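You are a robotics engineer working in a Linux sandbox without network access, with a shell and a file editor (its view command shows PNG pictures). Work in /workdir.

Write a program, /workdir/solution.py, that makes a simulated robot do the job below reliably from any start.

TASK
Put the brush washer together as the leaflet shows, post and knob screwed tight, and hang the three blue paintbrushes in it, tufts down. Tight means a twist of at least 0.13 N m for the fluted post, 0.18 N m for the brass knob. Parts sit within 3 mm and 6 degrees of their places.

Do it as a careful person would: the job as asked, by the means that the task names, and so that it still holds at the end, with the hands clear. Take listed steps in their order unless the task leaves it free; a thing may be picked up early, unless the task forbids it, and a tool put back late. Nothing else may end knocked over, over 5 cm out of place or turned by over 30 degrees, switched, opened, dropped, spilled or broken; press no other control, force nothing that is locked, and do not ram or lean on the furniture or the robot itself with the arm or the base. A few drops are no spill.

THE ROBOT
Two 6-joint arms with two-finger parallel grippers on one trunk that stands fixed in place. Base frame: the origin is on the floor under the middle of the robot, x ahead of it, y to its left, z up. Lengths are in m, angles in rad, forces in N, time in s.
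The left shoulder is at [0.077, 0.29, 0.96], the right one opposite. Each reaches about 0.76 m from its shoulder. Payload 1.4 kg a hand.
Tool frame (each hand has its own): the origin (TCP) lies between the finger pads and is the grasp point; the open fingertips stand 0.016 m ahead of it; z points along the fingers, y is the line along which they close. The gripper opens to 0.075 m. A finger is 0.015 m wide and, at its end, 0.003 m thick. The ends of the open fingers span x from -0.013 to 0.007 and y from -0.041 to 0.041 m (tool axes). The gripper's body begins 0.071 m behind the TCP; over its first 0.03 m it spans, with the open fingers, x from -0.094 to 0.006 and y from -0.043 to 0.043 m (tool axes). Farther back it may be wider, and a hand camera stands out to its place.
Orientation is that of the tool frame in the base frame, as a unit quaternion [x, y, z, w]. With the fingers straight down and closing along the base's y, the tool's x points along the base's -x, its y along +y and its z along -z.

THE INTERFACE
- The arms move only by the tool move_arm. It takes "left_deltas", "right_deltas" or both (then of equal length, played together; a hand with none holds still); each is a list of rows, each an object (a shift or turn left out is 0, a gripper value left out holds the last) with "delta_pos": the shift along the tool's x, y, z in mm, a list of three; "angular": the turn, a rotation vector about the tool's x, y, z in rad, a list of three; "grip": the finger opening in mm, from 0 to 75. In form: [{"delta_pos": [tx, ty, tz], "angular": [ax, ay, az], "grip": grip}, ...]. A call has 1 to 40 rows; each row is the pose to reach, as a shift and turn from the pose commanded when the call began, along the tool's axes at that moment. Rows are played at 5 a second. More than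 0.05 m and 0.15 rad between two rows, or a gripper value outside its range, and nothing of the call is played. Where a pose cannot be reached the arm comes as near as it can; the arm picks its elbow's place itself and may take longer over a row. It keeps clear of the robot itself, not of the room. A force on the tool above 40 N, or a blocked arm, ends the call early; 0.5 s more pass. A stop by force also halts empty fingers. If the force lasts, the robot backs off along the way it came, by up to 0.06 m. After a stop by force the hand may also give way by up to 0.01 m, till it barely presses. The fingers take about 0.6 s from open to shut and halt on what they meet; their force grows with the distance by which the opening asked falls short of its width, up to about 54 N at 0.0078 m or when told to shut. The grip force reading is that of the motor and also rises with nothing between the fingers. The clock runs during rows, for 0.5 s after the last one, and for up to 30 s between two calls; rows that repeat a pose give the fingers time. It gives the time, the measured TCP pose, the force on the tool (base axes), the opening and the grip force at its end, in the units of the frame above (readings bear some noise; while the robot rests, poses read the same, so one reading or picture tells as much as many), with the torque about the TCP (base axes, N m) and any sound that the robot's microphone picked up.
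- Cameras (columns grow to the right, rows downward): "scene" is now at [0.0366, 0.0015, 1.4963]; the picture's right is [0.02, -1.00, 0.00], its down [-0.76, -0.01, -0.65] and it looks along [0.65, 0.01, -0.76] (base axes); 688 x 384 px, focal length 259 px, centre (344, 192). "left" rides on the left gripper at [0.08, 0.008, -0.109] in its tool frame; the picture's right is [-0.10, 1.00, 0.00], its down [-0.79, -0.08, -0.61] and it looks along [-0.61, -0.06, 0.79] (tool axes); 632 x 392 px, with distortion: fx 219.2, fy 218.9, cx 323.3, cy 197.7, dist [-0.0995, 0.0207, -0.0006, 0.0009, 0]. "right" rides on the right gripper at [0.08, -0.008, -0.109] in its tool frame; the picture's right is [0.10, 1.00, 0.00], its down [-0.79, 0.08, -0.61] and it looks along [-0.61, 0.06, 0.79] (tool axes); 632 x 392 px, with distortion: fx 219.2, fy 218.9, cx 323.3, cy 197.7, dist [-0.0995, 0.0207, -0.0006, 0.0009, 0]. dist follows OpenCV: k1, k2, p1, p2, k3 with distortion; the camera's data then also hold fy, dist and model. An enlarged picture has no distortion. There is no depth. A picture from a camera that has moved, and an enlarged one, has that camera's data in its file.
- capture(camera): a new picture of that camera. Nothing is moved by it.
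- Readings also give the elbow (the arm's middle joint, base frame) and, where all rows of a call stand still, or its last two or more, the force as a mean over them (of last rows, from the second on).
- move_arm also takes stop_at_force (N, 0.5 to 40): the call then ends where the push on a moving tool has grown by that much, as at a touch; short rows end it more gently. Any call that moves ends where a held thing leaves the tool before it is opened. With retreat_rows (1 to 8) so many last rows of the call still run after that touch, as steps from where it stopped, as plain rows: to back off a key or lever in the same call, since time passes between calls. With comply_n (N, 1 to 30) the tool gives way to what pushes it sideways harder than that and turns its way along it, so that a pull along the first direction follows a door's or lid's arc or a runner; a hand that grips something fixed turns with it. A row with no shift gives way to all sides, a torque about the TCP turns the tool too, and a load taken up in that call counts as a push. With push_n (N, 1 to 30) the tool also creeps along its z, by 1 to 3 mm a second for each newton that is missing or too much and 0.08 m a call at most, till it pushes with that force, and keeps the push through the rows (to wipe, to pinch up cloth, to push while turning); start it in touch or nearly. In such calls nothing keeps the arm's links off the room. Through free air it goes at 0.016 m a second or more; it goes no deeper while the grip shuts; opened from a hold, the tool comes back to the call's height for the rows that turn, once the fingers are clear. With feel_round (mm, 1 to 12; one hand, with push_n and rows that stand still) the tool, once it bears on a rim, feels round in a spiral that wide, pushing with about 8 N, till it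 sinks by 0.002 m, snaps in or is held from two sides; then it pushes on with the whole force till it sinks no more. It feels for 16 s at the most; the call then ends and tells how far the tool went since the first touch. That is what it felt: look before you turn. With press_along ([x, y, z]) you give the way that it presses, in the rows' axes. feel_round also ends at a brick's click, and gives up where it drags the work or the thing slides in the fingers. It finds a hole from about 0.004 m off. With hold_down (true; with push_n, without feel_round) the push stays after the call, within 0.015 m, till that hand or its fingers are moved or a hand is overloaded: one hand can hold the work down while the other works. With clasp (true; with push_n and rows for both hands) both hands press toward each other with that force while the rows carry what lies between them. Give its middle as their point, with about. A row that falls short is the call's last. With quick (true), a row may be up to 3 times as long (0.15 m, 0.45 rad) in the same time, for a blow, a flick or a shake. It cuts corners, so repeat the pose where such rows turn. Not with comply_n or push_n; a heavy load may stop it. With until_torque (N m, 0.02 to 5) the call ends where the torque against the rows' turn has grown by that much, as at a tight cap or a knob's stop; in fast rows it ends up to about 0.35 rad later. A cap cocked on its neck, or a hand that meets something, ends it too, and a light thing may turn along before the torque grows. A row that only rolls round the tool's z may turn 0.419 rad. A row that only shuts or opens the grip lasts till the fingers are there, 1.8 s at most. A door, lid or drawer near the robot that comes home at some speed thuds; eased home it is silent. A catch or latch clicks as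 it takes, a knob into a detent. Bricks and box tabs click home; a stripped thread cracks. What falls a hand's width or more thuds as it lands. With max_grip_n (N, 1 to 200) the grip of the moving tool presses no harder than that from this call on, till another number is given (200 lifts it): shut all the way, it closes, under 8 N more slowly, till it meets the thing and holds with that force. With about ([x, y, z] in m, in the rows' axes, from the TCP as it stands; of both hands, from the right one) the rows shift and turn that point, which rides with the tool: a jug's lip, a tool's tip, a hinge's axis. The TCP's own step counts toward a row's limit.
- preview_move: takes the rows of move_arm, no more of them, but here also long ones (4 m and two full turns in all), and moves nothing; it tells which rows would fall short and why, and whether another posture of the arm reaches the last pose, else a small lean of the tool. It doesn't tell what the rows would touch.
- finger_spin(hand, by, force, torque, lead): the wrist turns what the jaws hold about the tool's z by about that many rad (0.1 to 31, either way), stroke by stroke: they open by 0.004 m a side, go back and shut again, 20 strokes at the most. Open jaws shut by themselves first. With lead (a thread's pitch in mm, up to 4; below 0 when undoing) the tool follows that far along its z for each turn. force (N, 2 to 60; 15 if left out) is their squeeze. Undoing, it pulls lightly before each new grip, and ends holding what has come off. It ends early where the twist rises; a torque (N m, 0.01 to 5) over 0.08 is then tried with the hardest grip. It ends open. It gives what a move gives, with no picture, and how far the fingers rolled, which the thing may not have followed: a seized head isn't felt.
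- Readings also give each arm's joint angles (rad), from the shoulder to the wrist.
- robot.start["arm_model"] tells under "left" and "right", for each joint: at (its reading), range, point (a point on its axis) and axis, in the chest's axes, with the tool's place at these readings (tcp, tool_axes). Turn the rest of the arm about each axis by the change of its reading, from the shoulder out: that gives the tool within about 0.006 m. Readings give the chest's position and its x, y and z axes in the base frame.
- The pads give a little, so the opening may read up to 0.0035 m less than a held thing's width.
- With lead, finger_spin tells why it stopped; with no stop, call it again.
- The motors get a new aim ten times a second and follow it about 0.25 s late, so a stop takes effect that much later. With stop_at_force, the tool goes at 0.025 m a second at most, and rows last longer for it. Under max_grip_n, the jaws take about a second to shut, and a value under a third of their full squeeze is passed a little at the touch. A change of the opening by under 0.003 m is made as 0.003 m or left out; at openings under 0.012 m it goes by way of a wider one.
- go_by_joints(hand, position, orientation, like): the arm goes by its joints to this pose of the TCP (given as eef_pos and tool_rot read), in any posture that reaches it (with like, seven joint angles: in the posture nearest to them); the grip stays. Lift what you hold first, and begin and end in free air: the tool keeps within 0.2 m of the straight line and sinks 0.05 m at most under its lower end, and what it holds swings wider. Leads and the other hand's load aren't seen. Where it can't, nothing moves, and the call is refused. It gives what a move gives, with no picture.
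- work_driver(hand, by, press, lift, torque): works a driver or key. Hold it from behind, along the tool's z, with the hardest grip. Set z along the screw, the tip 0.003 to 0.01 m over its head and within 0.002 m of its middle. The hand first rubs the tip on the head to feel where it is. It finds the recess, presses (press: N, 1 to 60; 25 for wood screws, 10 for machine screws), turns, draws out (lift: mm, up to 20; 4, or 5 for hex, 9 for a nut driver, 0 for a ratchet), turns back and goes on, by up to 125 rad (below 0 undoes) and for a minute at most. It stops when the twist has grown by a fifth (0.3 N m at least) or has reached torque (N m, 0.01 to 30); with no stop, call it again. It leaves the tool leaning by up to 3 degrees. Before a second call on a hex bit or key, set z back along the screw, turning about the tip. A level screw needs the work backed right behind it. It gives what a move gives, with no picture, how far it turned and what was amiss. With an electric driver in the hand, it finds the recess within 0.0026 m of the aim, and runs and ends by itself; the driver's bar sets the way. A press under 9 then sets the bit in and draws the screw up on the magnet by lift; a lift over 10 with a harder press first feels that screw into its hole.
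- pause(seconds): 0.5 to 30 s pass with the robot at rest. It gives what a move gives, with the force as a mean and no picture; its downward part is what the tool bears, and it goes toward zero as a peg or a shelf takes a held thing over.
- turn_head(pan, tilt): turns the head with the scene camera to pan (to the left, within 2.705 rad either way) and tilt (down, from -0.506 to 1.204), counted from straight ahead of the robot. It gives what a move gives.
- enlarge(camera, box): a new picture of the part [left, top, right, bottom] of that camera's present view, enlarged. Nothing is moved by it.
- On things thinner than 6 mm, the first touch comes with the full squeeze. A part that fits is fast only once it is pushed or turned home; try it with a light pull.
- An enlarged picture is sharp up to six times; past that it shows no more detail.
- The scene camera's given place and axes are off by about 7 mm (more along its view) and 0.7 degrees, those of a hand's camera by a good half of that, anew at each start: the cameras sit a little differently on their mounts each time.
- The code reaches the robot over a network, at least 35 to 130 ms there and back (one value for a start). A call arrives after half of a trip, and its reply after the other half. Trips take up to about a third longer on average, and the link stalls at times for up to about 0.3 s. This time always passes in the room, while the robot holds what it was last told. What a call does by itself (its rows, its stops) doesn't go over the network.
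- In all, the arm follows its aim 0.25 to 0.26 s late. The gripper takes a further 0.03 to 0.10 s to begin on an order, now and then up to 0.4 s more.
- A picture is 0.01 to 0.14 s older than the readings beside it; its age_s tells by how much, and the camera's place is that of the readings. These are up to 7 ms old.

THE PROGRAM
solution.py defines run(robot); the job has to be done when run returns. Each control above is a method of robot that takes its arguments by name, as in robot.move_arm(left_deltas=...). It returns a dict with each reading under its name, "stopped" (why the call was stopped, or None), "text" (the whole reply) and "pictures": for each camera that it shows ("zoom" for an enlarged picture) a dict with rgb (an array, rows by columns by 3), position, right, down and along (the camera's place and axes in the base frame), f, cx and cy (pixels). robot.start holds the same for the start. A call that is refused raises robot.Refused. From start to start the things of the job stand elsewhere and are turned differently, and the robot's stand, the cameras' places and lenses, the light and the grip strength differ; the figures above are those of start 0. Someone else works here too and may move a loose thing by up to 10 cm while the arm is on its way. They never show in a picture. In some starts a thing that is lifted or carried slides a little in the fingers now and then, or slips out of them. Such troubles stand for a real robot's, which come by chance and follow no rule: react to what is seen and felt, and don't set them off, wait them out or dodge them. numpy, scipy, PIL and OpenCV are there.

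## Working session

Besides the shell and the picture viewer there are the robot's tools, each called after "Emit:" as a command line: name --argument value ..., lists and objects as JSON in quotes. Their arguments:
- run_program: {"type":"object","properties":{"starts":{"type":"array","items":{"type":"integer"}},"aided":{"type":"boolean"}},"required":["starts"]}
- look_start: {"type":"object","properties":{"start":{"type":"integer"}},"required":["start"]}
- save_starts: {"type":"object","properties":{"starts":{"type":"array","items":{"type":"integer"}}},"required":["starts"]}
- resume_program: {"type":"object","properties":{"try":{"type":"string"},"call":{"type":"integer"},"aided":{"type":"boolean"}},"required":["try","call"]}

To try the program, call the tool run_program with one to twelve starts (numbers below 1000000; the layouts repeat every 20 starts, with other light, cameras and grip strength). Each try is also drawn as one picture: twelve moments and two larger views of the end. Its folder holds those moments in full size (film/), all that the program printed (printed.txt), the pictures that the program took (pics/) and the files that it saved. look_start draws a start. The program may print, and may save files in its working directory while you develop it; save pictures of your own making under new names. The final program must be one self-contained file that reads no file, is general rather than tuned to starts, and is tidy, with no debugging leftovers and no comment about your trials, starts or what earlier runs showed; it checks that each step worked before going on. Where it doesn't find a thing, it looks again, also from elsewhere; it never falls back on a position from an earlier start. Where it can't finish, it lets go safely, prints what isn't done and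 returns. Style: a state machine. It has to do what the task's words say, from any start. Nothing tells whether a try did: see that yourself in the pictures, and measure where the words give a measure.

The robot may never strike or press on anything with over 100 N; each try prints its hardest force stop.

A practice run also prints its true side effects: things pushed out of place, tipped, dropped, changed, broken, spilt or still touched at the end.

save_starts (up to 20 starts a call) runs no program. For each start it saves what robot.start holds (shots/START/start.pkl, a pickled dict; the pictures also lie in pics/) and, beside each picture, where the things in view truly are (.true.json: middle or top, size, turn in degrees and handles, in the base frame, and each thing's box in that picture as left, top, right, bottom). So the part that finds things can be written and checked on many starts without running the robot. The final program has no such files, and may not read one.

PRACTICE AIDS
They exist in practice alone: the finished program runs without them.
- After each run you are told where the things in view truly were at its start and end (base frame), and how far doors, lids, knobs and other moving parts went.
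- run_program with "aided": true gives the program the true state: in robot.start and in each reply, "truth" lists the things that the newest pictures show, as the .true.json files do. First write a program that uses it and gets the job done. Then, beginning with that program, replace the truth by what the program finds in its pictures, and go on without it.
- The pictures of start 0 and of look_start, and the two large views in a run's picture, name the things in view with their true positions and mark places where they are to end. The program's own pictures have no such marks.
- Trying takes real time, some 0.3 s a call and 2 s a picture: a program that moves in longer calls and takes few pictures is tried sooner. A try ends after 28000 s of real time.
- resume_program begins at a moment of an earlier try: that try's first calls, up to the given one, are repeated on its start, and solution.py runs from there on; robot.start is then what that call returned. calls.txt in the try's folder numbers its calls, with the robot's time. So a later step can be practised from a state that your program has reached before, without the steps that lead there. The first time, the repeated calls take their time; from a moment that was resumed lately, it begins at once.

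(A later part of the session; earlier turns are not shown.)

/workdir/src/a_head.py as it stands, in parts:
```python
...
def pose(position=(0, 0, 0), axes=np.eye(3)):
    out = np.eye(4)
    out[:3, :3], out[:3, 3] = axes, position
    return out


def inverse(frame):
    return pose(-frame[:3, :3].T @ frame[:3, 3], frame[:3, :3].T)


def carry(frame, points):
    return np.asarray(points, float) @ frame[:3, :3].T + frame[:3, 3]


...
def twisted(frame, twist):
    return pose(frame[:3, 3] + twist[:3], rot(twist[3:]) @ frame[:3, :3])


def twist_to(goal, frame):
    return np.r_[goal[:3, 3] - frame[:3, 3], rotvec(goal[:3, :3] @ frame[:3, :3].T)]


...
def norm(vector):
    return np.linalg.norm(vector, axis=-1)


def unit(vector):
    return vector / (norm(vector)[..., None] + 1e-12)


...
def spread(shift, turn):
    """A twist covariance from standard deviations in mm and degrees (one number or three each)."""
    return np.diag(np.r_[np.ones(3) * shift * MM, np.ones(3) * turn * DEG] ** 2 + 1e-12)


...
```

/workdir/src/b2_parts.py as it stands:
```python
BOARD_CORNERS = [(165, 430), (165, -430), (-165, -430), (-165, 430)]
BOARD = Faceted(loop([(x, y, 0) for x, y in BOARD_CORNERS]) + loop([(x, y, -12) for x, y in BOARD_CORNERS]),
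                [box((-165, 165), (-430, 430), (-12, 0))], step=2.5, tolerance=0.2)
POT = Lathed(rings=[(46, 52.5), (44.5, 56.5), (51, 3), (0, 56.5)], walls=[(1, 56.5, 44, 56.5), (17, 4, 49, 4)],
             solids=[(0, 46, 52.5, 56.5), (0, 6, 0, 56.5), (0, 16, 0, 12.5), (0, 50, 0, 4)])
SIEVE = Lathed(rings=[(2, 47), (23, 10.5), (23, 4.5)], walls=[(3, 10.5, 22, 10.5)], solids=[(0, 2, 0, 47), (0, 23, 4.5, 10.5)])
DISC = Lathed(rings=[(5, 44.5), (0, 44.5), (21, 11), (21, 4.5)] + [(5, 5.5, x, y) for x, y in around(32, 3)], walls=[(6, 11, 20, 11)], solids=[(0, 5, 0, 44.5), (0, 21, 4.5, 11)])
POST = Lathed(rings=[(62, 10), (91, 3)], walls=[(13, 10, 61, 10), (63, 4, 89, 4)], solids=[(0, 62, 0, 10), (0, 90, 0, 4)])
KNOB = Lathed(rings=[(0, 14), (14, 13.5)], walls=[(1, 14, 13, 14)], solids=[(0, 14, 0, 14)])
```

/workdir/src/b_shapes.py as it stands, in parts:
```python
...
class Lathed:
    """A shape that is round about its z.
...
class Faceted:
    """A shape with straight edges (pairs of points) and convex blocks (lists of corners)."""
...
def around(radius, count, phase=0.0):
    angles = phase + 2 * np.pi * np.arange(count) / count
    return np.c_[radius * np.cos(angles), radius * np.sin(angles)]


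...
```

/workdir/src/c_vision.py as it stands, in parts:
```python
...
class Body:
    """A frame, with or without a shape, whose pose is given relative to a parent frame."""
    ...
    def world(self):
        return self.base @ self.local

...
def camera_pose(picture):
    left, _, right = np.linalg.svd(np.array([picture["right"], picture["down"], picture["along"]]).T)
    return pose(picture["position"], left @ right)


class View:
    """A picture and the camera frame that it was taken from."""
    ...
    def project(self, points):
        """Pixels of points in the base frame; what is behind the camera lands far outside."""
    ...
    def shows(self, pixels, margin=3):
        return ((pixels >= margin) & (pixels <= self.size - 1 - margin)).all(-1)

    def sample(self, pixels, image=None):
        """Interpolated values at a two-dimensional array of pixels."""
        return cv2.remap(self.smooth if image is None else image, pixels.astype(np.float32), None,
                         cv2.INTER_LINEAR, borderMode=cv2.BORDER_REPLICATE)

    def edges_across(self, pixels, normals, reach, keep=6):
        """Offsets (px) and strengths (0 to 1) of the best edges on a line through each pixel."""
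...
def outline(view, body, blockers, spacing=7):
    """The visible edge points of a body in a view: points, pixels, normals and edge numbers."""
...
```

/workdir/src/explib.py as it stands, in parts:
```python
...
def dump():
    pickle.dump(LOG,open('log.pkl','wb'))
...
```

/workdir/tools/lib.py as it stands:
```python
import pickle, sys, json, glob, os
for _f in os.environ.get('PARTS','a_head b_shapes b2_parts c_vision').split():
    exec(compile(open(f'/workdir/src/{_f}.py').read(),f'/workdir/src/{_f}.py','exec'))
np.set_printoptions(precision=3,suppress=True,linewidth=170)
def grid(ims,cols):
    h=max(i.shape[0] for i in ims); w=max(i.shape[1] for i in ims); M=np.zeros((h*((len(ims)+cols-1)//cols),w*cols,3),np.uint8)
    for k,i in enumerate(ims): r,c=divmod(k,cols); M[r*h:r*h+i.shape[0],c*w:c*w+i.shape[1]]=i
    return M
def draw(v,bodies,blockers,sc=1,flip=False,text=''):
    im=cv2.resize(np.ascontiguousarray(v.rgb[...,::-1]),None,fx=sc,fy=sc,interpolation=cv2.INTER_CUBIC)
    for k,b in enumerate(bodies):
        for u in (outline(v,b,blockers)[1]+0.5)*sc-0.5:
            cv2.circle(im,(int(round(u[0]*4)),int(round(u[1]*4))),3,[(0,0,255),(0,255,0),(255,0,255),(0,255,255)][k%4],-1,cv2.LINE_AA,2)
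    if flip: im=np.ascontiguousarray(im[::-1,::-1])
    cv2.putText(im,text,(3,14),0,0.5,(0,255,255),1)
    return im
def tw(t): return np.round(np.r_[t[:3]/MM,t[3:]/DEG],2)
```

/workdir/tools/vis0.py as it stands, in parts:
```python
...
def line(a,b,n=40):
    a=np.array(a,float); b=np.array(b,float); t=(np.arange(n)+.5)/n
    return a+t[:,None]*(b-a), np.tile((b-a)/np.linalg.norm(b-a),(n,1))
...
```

```bash
cd /workdir; cat > tools/fing3.py <<'EOF'
exec(open('tools/lib.py').read())
L=np.array([((6.3,21,-42),(6.3,7.56,-11.5)),((6.3,7.56,-11.5),(6.3,2.45,14.5)),((5.7,2.4,15.5),(5.7,0.4,15.5)),((4,0,16),(-7.9,0,16)),((-7.9,0,16),(-33,0.7,-18))])
ST=[pickle.load(open(f'shots/{s}/start.pkl','rb')) for s in range(20)]
for it in range(3):
    res=[]
    for st in ST:
        for c in ('left','right'):
            tool=pose(st[c+'_eef_pos'],Rotation.from_quat(st[c+'_tool_rot']).as_matrix()); M0=inverse(tool)@camera_pose(st['pictures'][c])
            cam=Body(M0.copy()); v=View(st['pictures'][c],cam); g=st[c+'_opening']/2
            F=[Body(pose([0,k*g,0]),Faceted(L*[1,k,1],[],0.5,0.1)) for k in (-1,1)]
            f=Fit([v],F,{cam:spread(5,0.4)},[])
            res.append(twist_to(cam.local,M0))
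    m=np.mean(res,0); print(tw(m),tw(np.std(res,0))); m[[1,3,5]]=0
    L=carry(M0@inverse(twisted(M0,m)),L*MM)/MM
print(np.round(L,2).tolist())
EOF
python3 tools/fing3.py
```

```text
[ 0.23 -0.48  2.24 -0.03 -0.51 -0.01] [3.53 2.16 4.03 0.21 0.14 0.11]
[ 0.36 -0.48  0.28 -0.03 -0.24 -0.02] [3.57 2.15 4.01 0.21 0.16 0.12]
[ 0.15 -0.48  0.12 -0.03 -0.1  -0.02] [3.58 2.16 4.01 0.21 0.16 0.12]
[[[6.52, 21.0, -43.53], [6.97, 7.56, -13.04]], [[6.97, 7.56, -13.04], [7.35, 2.45, 12.96]], [[6.76, 2.4, 13.97], [6.76, 0.4, 13.97]], [[5.07, -0.0, 14.49], [-6.83, -0.0, 14.67]], [[-6.83, -0.0, 14.67], [-32.42, 0.7, -18.96]]]
```

```bash
cd /workdir; cat >> src/b2_parts.py <<'EOF'


def finger_shape(side):
    """One finger, about the middle of its pad, in tool axes."""
    lines = [((6.52, 21, -43.5), (6.97, 7.56, -13)), ((6.97, 7.56, -13), (7.35, 2.45, 13)),
             ((6.76, 2.4, 14), (6.76, 0.4, 14)), ((5.1, 0, 14.5), (-6.8, 0, 14.7)),
             ((-6.8, 0, 14.7), (-32.4, 0.7, -19))]
    waist = box((7, -28), (0, 7.6), [-13])
    blocks = [box((7.3, -6.8), (0, 2.4), [14.6]) + waist, waist + box((6.5, -62), (0, 25), [-50]),
              box((6.5, -94), (0, 27), (-45, -70))]
    return Faceted(np.array(lines) * [1, side, 1], np.array(blocks) * [1, side, 1], step=0.5, tolerance=0.1)


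FINGERS = {side: finger_shape(side) for side in (-1, 1)}
PALM = Faceted([], [box((-94, 8), (-48, 48), (-59, -101)), box((-78, -12), (-33, 33), (-100, -280))], step=1)
EOF
sed -i 's/\[box((-165, 165), (-430, 430), (-12, 0))\], step=2.5, tolerance=0.2)/[box((-165, 165), (-430, 430), (-12, 0))], step=2.5, tolerance=0.2, margin=-5)/; s/around(32, 3)/around(32.5, 3, np.pi \/ 2)/' src/b2_parts.py
cat > tools/dims.py <<'EOF'
exec(open('tools/lib.py').read())
from scipy.optimize import least_squares
LOG=pickle.load(open('runs/004_start2/log.pkl','rb'))
T={t['name']:t for d in LOG[:24] for t in d['reply']['truth']}
def mk(n,s): return Body(pose([*T[n]['centre'][:2],0.742],rot(Z*T[n]['yaw']*DEG)),s,name=n)
board=Body(pose([0.39,0.005,0.742]),BOARD,name='board'); pot=Body(pose([0.42,0.005,0.742]),POT,name='pot')
sieve,disc,post,knob=mk('washer sieve',SIEVE),mk('brush holder disc',DISC),mk('fluted post',POST),mk('brass knob',KNOB)
B=[board,pot,sieve,disc,post,knob]
cam=Body(camera_pose(LOG[0]['pic'])); V=[View(d['pic'],cam) for d in LOG[:11]]
f=Fit(V[:1],B,{cam:spread(10,0.8)},B)
f=Fit(V[1:],B[:1],{cam:spread(5,0.4)},B)
f=Fit(V[1:],B[2:],{b:spread((0.4,0.4,0),(0,0,1)) for b in B[2:]},B)
ALL=[(v,B) for v in V[1:7]]
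def hand(d):
    a=d[d['cam']]; tool=Body(pose(a['p'],a['R']),PALM); cam=Body(inverse(tool.local)@camera_pose(d['pic']),parent=tool)
    F=[Body(pose([0,k*a['open']/2,0]),FINGERS[k],tool) for k in (-1,1)]
    return tool,cam,F
ims=[]
for i in range(11,25,2):
    tool,cam,F=hand(LOG[i]); vs=[View(LOG[k]['pic'],cam) for k in (i,i+1)]; T0=tool.local
    Fit(vs,F,{cam:spread(4,0.3)},F); BL=B+F+[tool]
    Fit(vs[:1],B,{tool:spread(6,2.5)},BL,rounds=(1,0.6,0.3,0.1,0))
    f=Fit(vs,B,{tool:spread(2,0.5)},BL); print(i,tw(twist_to(tool.local,T0)),np.round(list(f.support.values()),2))
    ALL.append((vs[1],BL)); ims+=[draw(vs[1],B+F,BL,flip=True)]
ims.append(draw(vs[0],B+F,BL,flip=True)); ims.append(draw(V[2],B,B))
cv2.imwrite('v/a.png',grid(ims,3))
def hough(b,rs,zs):
    acc=np.zeros((len(zs),len(rs))); cnt=acc+1e-9; a=np.linspace(0,2*np.pi,90,endpoint=False); e=np.c_[np.cos(a),np.sin(a),0*a]; t=np.cross(Z,e)
    for v,BL in ALL:
        gx=cv2.Sobel(v.smooth,cv2.CV_32F,1,0,ksize=1); gy=cv2.Sobel(v.smooth,cv2.CV_32F,0,1,ksize=1)
        for j,z in enumerate(zs):
            P=b.position+rs[:,None,None]*e+z*Z; uv=v.project(P); n=unit(v.project(P+1e-4*t)-uv)[...,::-1]*[-1,1]
            a1,a2=v.sample(uv,gx),v.sample(uv,gy)
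            g=np.maximum(0,norm(a1*n[...,:1]+a2*n[...,1:])-2*norm(a1*n[...,1:]-a2*n[...,:1])); ok=v.shows(uv)
            acc[j]+=(np.sqrt(g)*ok).sum(1); cnt[j]+=ok.sum(1)
    return acc/cnt
if len(sys.argv)>1:
  from scipy.ndimage import maximum_filter
  for b,R,H in ((pot,60,54),(sieve,50,26),(disc,48,24),(post,13,94),(knob,16,19)):
    rs=np.arange(1,R,0.1)*MM; zs=np.arange(-2,H,0.2)*MM; h=hough(b,rs,zs)
    pk=np.argwhere(h==maximum_filter(h,(9,7))); pk=sorted(pk,key=lambda p:-h[tuple(p)])[:12]
    print(b.name,b.position,[(round(zs[j]/MM,1).item(),round(rs[i]/MM,1).item(),round(h[j,i],1).item()) for j,i in pk])
EOF
time python3 tools/dims.py h
```

```text
11 [ 0.33  0.14  0.64  0.38 -0.25 -0.19] [0.98 0.89 0.   0.68 0.6  0.43]
13 [-0.12  0.14  2.33 -0.14 -0.4  -0.36] [0.82 0.81 0.74 0.   0.   0.75]
15 [ 0.96  1.07 -1.01  0.4  -0.21 -0.54] [0.92 0.69 1.   0.48 0.   0.  ]
17 [ 1.69 -1.28 -4.8   0.27  1.17 -0.31] [0.56 0.59 0.81 0.64 0.   0.  ]
19 [-0.15  2.7  -1.3   0.65 -0.32 -0.39] [1.   0.42 0.42 0.36 0.   0.  ]
21 [ 0.66  1.8  -2.71  0.23 -0.73 -0.32] [0.77 0.5  0.95 0.   0.   0.  ]
23 [-0.91  0.68 -1.65  0.46 -1.   -0.66] [0.99 0.53 0.79 0.46 0.   0.  ]
pot [0.42  0.005 0.742] [(50.6, 3.0, 6.9), (45.6, 53.9, 5.3), (17.8, 12.0, 4.8), (45.4, 56.6, 4.3), (8.8, 12.8, 3.3), (18.0, 3.7, 2.9), (12.2, 52.5, 2.7), (41.2, 58.0, 2.7), (1.8, 58.5, 2.2), (37.6, 52.4, 2.2), (10.2, 48.3, 2.1), (4.0, 57.7, 2.1)]
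washer sieve [ 0.294 -0.088  0.742] [(20.2, 4.8, 13.5), (-0.2, 48.0, 10.5), (20.0, 10.3, 8.4), (2.2, 11.5, 5.6), (12.8, 7.8, 5.3), (15.4, 41.5, 4.5), (9.2, 14.1, 4.3), (21.4, 38.8, 4.1), (23.2, 38.0, 4.1), (22.2, 38.4, 4.1), (6.8, 13.1, 3.4), (13.6, 12.7, 3.2)]
brush holder disc [0.45  0.156 0.742] [(21.2, 4.5, 5.8), (5.8, 46.7, 4.7), (6.8, 45.8, 4.4), (21.6, 11.5, 3.7), (0.4, 45.0, 3.1), (2.0, 45.9, 3.1), (5.2, 44.5, 2.8), (6.6, 11.5, 2.8), (16.2, 8.7, 1.7), (18.0, 6.6, 1.7), (16.6, 9.1, 1.7), (-1.2, 41.7, 1.7)]
fluted post [0.339 0.315 0.742] [(60.4, 9.5, 4.0), (93.8, 2.8, 3.2), (59.8, 2.3, 2.9), (58.0, 1.0, 2.3), (62.6, 4.0, 2.2), (55.8, 6.6, 2.2), (54.2, 5.5, 2.1), (62.6, 8.7, 2.0), (47.6, 1.0, 2.0), (91.6, 4.1, 2.0), (52.6, 4.8, 1.9), (64.0, 9.5, 1.9)]
brass knob [0.366 0.376 0.742] [(13.8, 13.4, 5.5), (0.6, 4.6, 3.5), (1.0, 5.0, 3.5), (-0.6, 3.8, 3.4), (-2.0, 5.7, 2.3), (7.2, 9.2, 2.2), (0.2, 13.7, 2.2), (7.8, 9.7, 2.2), (-2.0, 12.1, 1.9), (3.6, 1.4, 1.7), (-2.0, 10.1, 1.5), (18.8, 10.2, 1.4)]
real	1m46.568s
user	1m43.797s
sys	0m0.384s
```

View /workdir/v/a.png

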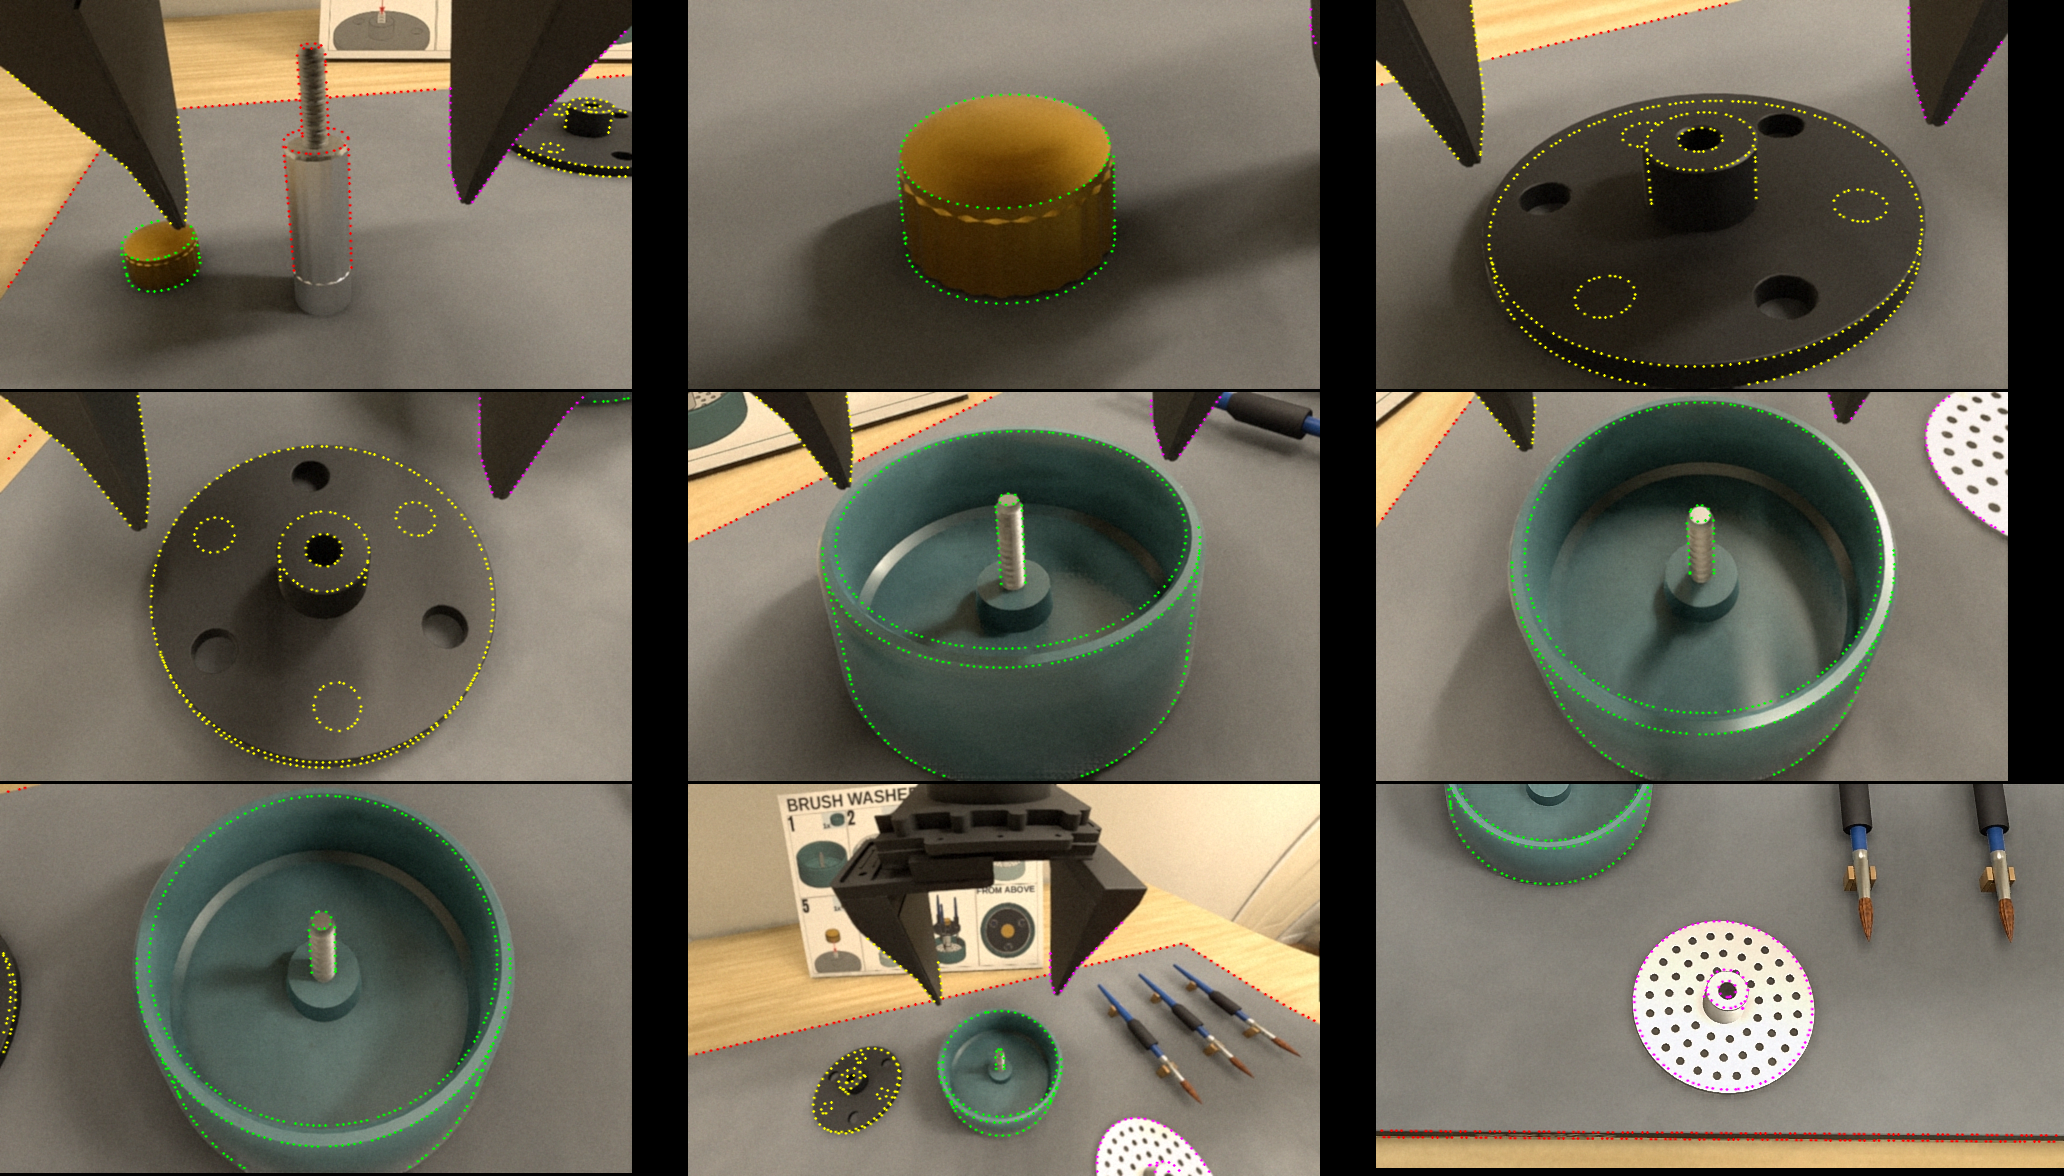

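```bash
cd /workdir; cat > tools/dims1.py <<'EOF'
exec(open('tools/lib.py').read())
LOG=pickle.load(open('runs/004_start2/log.pkl','rb'))
board=Body(pose([0.39,0.005,0.742]),BOARD,name='board')
cam=Body(camera_pose(LOG[0]['pic'])); V=[View(d['pic'],cam) for d in LOG[:11]]
f=Fit(V[:1],[board],{cam:spread(10,0.8)},[board]); f=Fit(V[1:],[board],{cam:spread(5,0.4)},[board])
def ortho(v,c,sx,sy,res):
    gx,gy=np.meshgrid(np.arange(-sx,sx,res),np.arange(-sy,sy,res))
    return v.sample(v.project(np.array(c)+np.stack([gx,-gy,0*gx],-1)*MM),v.rgb)
o=ortho(V[2],[0.293,-0.088,0.744],55,55,0.2)
n,lab,st,ce=cv2.connectedComponentsWithStats((o.mean(2)<170).astype(np.uint8))
k=(st[:,4]>200)&(st[:,4]<600); c=(ce[k]*0.2-55)*[1,-1]; r=norm(c); c0=c[r>35].mean(0); c=c-c0; r=norm(c); print(c0,np.sqrt(np.median(st[k,4])/np.pi)*0.2)
for a,b in ((0,25),(25,35),(35,50)):
    m=(r>a)&(r<b); print(m.sum(),r[m].mean(),np.sort((np.degrees(np.arctan2(c[m,1],c[m,0]))+173)%360).round())
b=ortho(V[6],[0.409,-0.24,0.758],90,15,0.1)
for x in range(0,181,5): cv2.line(b,(x*10,0),(x*10,20 if x%10 else 40),(255,255,0)); 
for x in range(0,181,10): cv2.putText(b,str(x),(x*10,55),0,0.5,(255,255,0))
cv2.imwrite('v/a.png',b[...,::-1])
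EOF
python3 tools/dims1.py
```

```text
[0.188 0.116] 2.232651521764685
12 19.143398605027738 [  0.  31.  61.  91. 120. 150. 181. 211. 240. 271. 301. 330.]
18 29.08601923442242 [ 11.  30.  51.  71.  90. 110. 130. 150. 170. 190. 210. 231. 251. 270. 291. 311. 331. 351.]
24 39.13866427656173 [  0.  15.  31.  46.  61.  75.  90. 106. 120. 136. 150. 166. 180. 195. 211. 226. 241. 256. 270. 285. 300. 316. 331. 346.]
```

View /workdir/v/a.png

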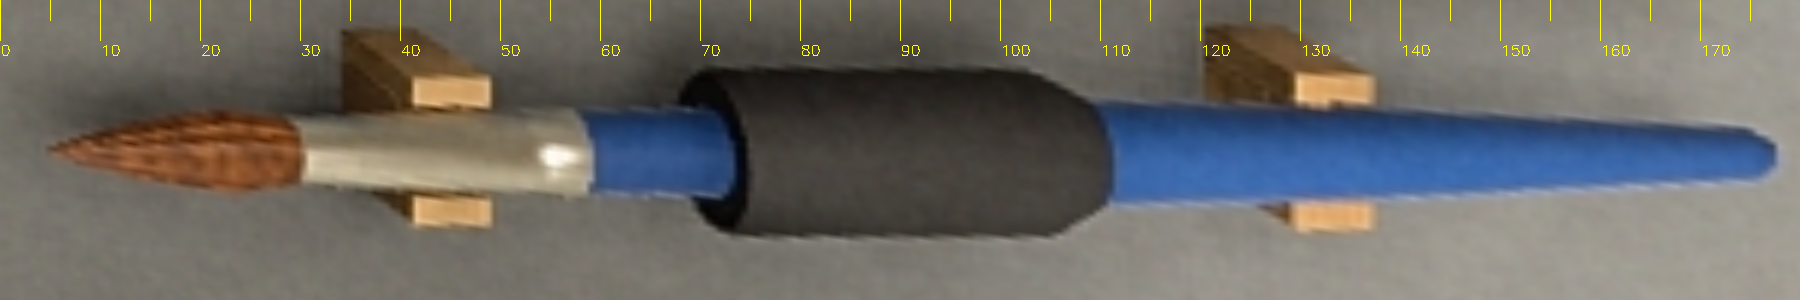

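```bash
cd /workdir; cat > tools/dims2.py <<'EOF'
exec(open('tools/lib.py').read())
LOG=pickle.load(open('runs/004_start2/log.pkl','rb'))
T={t['name']:t for d in LOG[:24] for t in d['reply']['truth']}
# rings (z,r), holes (z,r,R,n,phase), walls
D={'pot':dict(rings=[[45.6,54],[45.6,56.6],[44,58],[51,3],[0.5,58],[18,12]],holes=[],walls=[[1,58,43,58],[19,4,49,4]],solids=[(0,44,54,57.7),(44,45.3,54.2,56.4),(0,8,0,57),(0,17.5,0,11.8),(0,49.5,0,3.9)]),
'sieve':dict(rings=[[2,47],[22,10.5],[22,4.8]],holes=[[2,2.3,19,12,0],[2,2.3,29,18,10],[2,2.3,39,24,0]],walls=[[3,11,21,11]],solids=[(0,1.5,0,46.5),(0,21.3,5,10.8)]),
'disc':dict(rings=[[5,45],[0.3,45],[21,11],[21,4.5]],holes=[[5,5.6,32,3,-30]],walls=[[6,11,20,11]],solids=[(0.3,4.5,0,44.6),(0,20.5,4.8,10.8)]),
'post':dict(rings=[[60,9.5],[91,3],[12,9.7]],holes=[],walls=[[13,10,59,10],[62,4,89,4],[1,10,11,10]],solids=[(0,59.5,0,9.4),(0,89.5,0,3.8)]),
'knob':dict(rings=[[0.3,13.7],[14,13.4]],holes=[],walls=[[1,13.8,12,13.8]],solids=[(0,13.6,0,13.3)]),
'brush':dict(rings=[[24,3.4],[52,4.4],[66,8],[104,5],[66,4.4]],holes=[],walls=[[1,.7,10,3.2],[10,3.2,18,4],[25,3.5,51,4.4],[53,4.4,65,4.4],[67,8,98,8],[99.5,7.7,103.5,5.4],[105,5,169,2.4]],solids=[(10,52,0,3.2),(52,66,0,4.3),(66.5,99,0,7.8),(99,130,0,4),(130,170,0,2.3)])}
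def shape(d):
    return Lathed([tuple(r) for r in d['rings']]+[(z,r,x,y) for z,r,R,n,ph in d['holes'] for x,y in around(R,n,ph*DEG)],d['walls'],d['solids'])
def mk(n,s): return Body(pose([*T[n]['centre'][:2],0.742],rot(Z*T[n]['yaw']*DEG)),name=s)
board=Body(pose([0.39,0.005,0.742]),BOARD,name='board'); pot=Body(pose([0.42,0.005,0.742]),name='pot')
sieve,disc,post,knob=mk('washer sieve','sieve'),mk('brush holder disc','disc'),mk('fluted post','post'),mk('brass knob','knob')
sieve2=mk('washer sieve','sieve'); sieve2.local[:2,3]=[0.286,-0.008]
brs=[Body(pose([0.324,y,0.758],rot(Y*90*DEG)),name='brush') for y in (-0.165,-0.24,-0.315)]
BB=[pot,sieve,sieve2,disc,post,knob]+brs
def reshape():
    for b in BB: b.shape=shape(D[b.name])
reshape()
B1=[board,pot,sieve,disc,post,knob]+brs; B2=[board,pot,sieve2,disc,post,knob]+brs
cam=Body(camera_pose(LOG[0]['pic'])); V=[View(d['pic'],cam) for d in LOG[:11]]
Fit(V[:1],B1,{cam:spread(10,0.8)},B1); Fit(V[1:],B1[:1],{cam:spread(5,0.4)},B1)
looks=[(cam,V[1:],B1,B1,None)]
i=11
while i<len(LOG):
    d=LOG[i]; ids=[i]+([i+1] if i+1<len(LOG) and LOG[i+1]['tag']!='cal' else []); i=ids[-1]+1
    if 25 in ids: continue
    a=d[d['cam']]; tool=Body(pose(a['p'],a['R']),PALM); c=Body(inverse(tool.local)@camera_pose(d['pic']),parent=tool)
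    F=[Body(pose([0,k*a['open']/2,0]),FINGERS[k],tool) for k in (-1,1)]; vs=[View(LOG[k]['pic'],c) for k in ids]
    B=B1 if i<26 else B2; BL=B+F+[tool]
    Fit(vs,F,{c:spread(4,0.3)},F); Fit(vs[:1],B,{tool:spread(6,2.5)},BL,rounds=(1,0.6,0.3,0.1,0)); f=Fit(vs,B,{tool:spread(2,0.5)},BL)
    looks.append((tool,vs,B,BL,(ids[0],c)))
frames=[l[0] for l in looks]+BB[1:]
cov={l[0]:spread(5,2) for l in looks}
for b in BB[1:]: cov[b]=spread((1,1,0.01),(.01,.01,1)) if b.name!='brush' else spread((0.3,1,1),(0.01,1,1))
names=[(n,'rings',k,j) for n in D for k in range(len(D[n]['rings'])) for j in (0,1)]+[(n,'holes',k,j) for n in D for k in range(len(D[n]['holes'])) for j in (0,1,2)]+[(n,'walls',k,j) for n in D for k in range(len(D[n]['walls'])) for j in (1,3)]+['cx','cy']
ix={n:6*len(frames)+k for k,n in enumerate(names)}; N=6*len(frames)+len(names); cc=np.zeros(2)
for widen in (3,3,2.5,2,2,1.5,1.5,1.2,1,1,1,0.8,0.8):
    H=block_diag(*[np.linalg.inv(cov[f]) for f in frames],np.eye(len(names))/0.7**2); g=np.zeros(N); stat={}
    for fr,vs,B,BL,_ in looks:
        for v in vs:
            for b in B:
                P,uv,n,lab=outline(v,b,BL,5)
                if len(P)<3: continue
                pull=np.stack([((v.project(P+1e-5*ax)-uv)*n).sum(1)/1e-5 for ax in (X,Y,Z)],1); J=np.zeros((len(P),N))
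                for f,sg in ((fr,-1),(b,1)):
                    if f in frames: k=6*frames.index(f); J[:,k:k+3]=sg*pull; J[:,k+3:k+6]=sg*np.cross(P-f.position,pull)
                blur=np.hypot(.5,0.12*MM*norm(pull)); o,s=v.edges_across(uv,n,4*blur*widen); ag=s/(1+(o/(1.5*widen*blur[:,None]))**2)**2; j=ag.argmax(1); r=o[np.arange(len(j)),j]; w=ag.max(1)/blur**2
                if v.distortion is not None: J[:,ix['cx']]=n[:,0]; J[:,ix['cy']]=n[:,1]
                if b.name in D:
                    d=D[b.name]; Pl=carry(inverse(b.world),P); pl=pull@b.world[:3,:3]*MM; er=unit(Pl*[1,1,0]); l=0
                    fine=norm(pull)*MM>1.1; w=w*np.where(fine,1,0.15)
                    def st(key,m):
                        if (m&fine).any(): stat.setdefault((b.name,)+key,[]).extend(ag.max(1)[m&fine])
                    for k in range(len(d['rings'])):
                        m=lab==l; l+=1; J[m,ix[b.name,'rings',k,0]]=pl[m,2]; J[m,ix[b.name,'rings',k,1]]=(pl*er)[m].sum(1); st(('r',k),m)
                    for k,(z,rr,R,cnt,ph) in enumerate(d['holes']):
                        for c in around(R,cnt,ph*DEG):
                            m=lab==l; l+=1; c=np.r_[c,0]*MM; st(('h',k),m)
                            J[m,ix[b.name,'holes',k,0]]=pl[m,2]; J[m,ix[b.name,'holes',k,1]]=(pl*unit((Pl-c)*[1,1,0]))[m].sum(1); J[m,ix[b.name,'holes',k,2]]=pl[m]@unit(c)
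                    for k,(z0,r0,z1,r1) in enumerate(d['walls']):
                        t=(Pl[:,2]/MM-z0)/(z1-z0); m=(lab>=l)&(t>0)&(t<1)&(np.abs(norm(Pl[:,:2])/MM-(r0+t*(r1-r0)))<0.1); st(('w',k),m)
                        J[m,ix[b.name,'walls',k,1]]=((pl*er).sum(1)*(1-t))[m]; J[m,ix[b.name,'walls',k,3]]=((pl*er).sum(1)*t)[m]
                u=np.flatnonzero(J.any(0)); H[np.ix_(u,u)]+=(J[:,u].T*w)@J[:,u]; g+=(J.T*w)@np.where(w>0,r,0)
    x=np.linalg.solve(H,g)
    for k,f in enumerate(frames): f.local=twisted(f.local,x[6*k:6*k+6])
    for nme in names[:-2]: D[nme[0]][nme[1]][nme[2]][nme[3]]+=x[ix[nme]]
    cc+=x[-2:]
    for l in looks:
        for v in l[1]:
            if v.distortion is not None: v.centre=v.centre+x[-2:]
    reshape()
for n in D:
    print(n)
    for key in ('rings','holes','walls'):
        print('   ',key,[(np.round(r,2).tolist(),round(float(np.mean(stat.get((n,key[0],k),[0]))),2)) for k,r in enumerate(D[n][key])])
print(cc)
for b in BB: print(b.name,np.round(b.position/MM,2),b.world[:3,2])
pickle.dump([(LOG[l[4][0]]['cam'],LOG[l[4][0]][LOG[l[4][0]]['cam']],l[4][1].world,camera_pose(LOG[l[4][0]]['pic']),np.linalg.inv(H)[6*k:6*k+6,6*k:6*k+6],l[4][1].local) for k,l in enumerate(looks) if l[4]],open('v/cal2.pkl','wb'))
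cv2.imwrite('v/a.png',grid([draw(l[1][1],l[2],l[3],flip=True) for l in looks if len(l[1])>1][:9],3))
EOF
time python3 tools/dims2.py
```

```text
pot
    rings [([46.58, 53.91], 0.51), ([46.58, 56.58], 0.5), ([46.57, 56.58], 0.5), ([51.7, 2.97], 0.62), ([2.27, 57.7], 0.21), ([18.58, 12.04], 0.62)]
    holes []
    walls [([1.0, 58.09, 43.0, 58.15], 0.42), ([19.0, 3.94, 49.0, 4.07], 0.48)]
sieve
    rings [([3.18, 47.8], 0.86), ([23.1, 10.28], 0.43), ([23.1, 4.35], 0.58)]
    holes [([3.17, 1.96, 19.03, 12.0, 0.0], 0.75), ([3.15, 1.96, 29.04, 18.0, 10.0], 0.81), ([3.16, 1.98, 39.06, 24.0, 0.0], 0.78)]
    walls [([3.0, 10.75, 21.0, 11.17], 0.54)]
disc
    rings [([6.19, 45.95], 0.61), ([1.09, 46.12], 0.44), ([21.38, 11.49], 0.31), ([21.13, 4.41], 0.57)]
    holes [([4.33, 5.54, 32.19, 3.0, -30.0], 0.01)]
    walls [([6.0, 11.7, 20.0, 11.78], 0.37)]
post
    rings [([59.29, 9.67], 0.47), ([91.46, 2.85], 0.31), ([13.86, 10.24], 0.34)]
    holes []
    walls [([13.0, 9.91, 59.0, 9.94], 0.43), ([62.0, 3.93, 89.0, 3.75], 0.33), ([1.0, 9.96, 11.0, 10.04], 0.35)]
knob
    rings [([0.9, 13.64], 0.42), ([14.0, 13.48], 0.56)]
    holes []
    walls [([1.0, 13.77, 12.0, 13.99], 0.42)]
brush
    rings [([23.84, 2.87], 0.0), ([52.27, 3.6], 0.52), ([66.08, 7.31], 0.64), ([103.13, 5.25], 0.55), ([65.76, 4.46], 0.45)]
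    holes []
    walls [([1.0, 0.84, 10.0, 2.91], 0.66), ([10.0, 2.92, 18.0, 3.98], 0.74), ([25.0, 2.94, 51.0, 4.03], 0.31), ([53.0, 3.78, 65.0, 4.14], 0.45), ([67.0, 7.95, 98.0, 7.97], 0.82), ([99.5, 7.25, 103.5, 5.22], 0.81), ([105.0, 5.03, 169.0, 2.54], 0.57)]
[0.028 0.024]
pot [420.   5. 742.] [0. 0. 1.]
sieve [292.82 -88.2  742.01] [0. 0. 1.]
sieve [286.31  -8.5  742.  ] [0. 0. 1.]
disc [451.13 155.36 742.  ] [-0. -0.  1.]
post [339.9  315.57 742.  ] [-0.  0.  1.]
knob [365.87 375.69 742.  ] [-0.  0.  1.]
brush [ 323.93 -165.2   758.3 ] [1.    0.001 0.005]
brush [ 323.94 -240.29  758.11] [1.    0.001 0.007]
brush [ 323.91 -315.21  758.42] [1.    0.    0.004]
real	0m48.916s
user	1m3.509s
sys	0m0.361s
```

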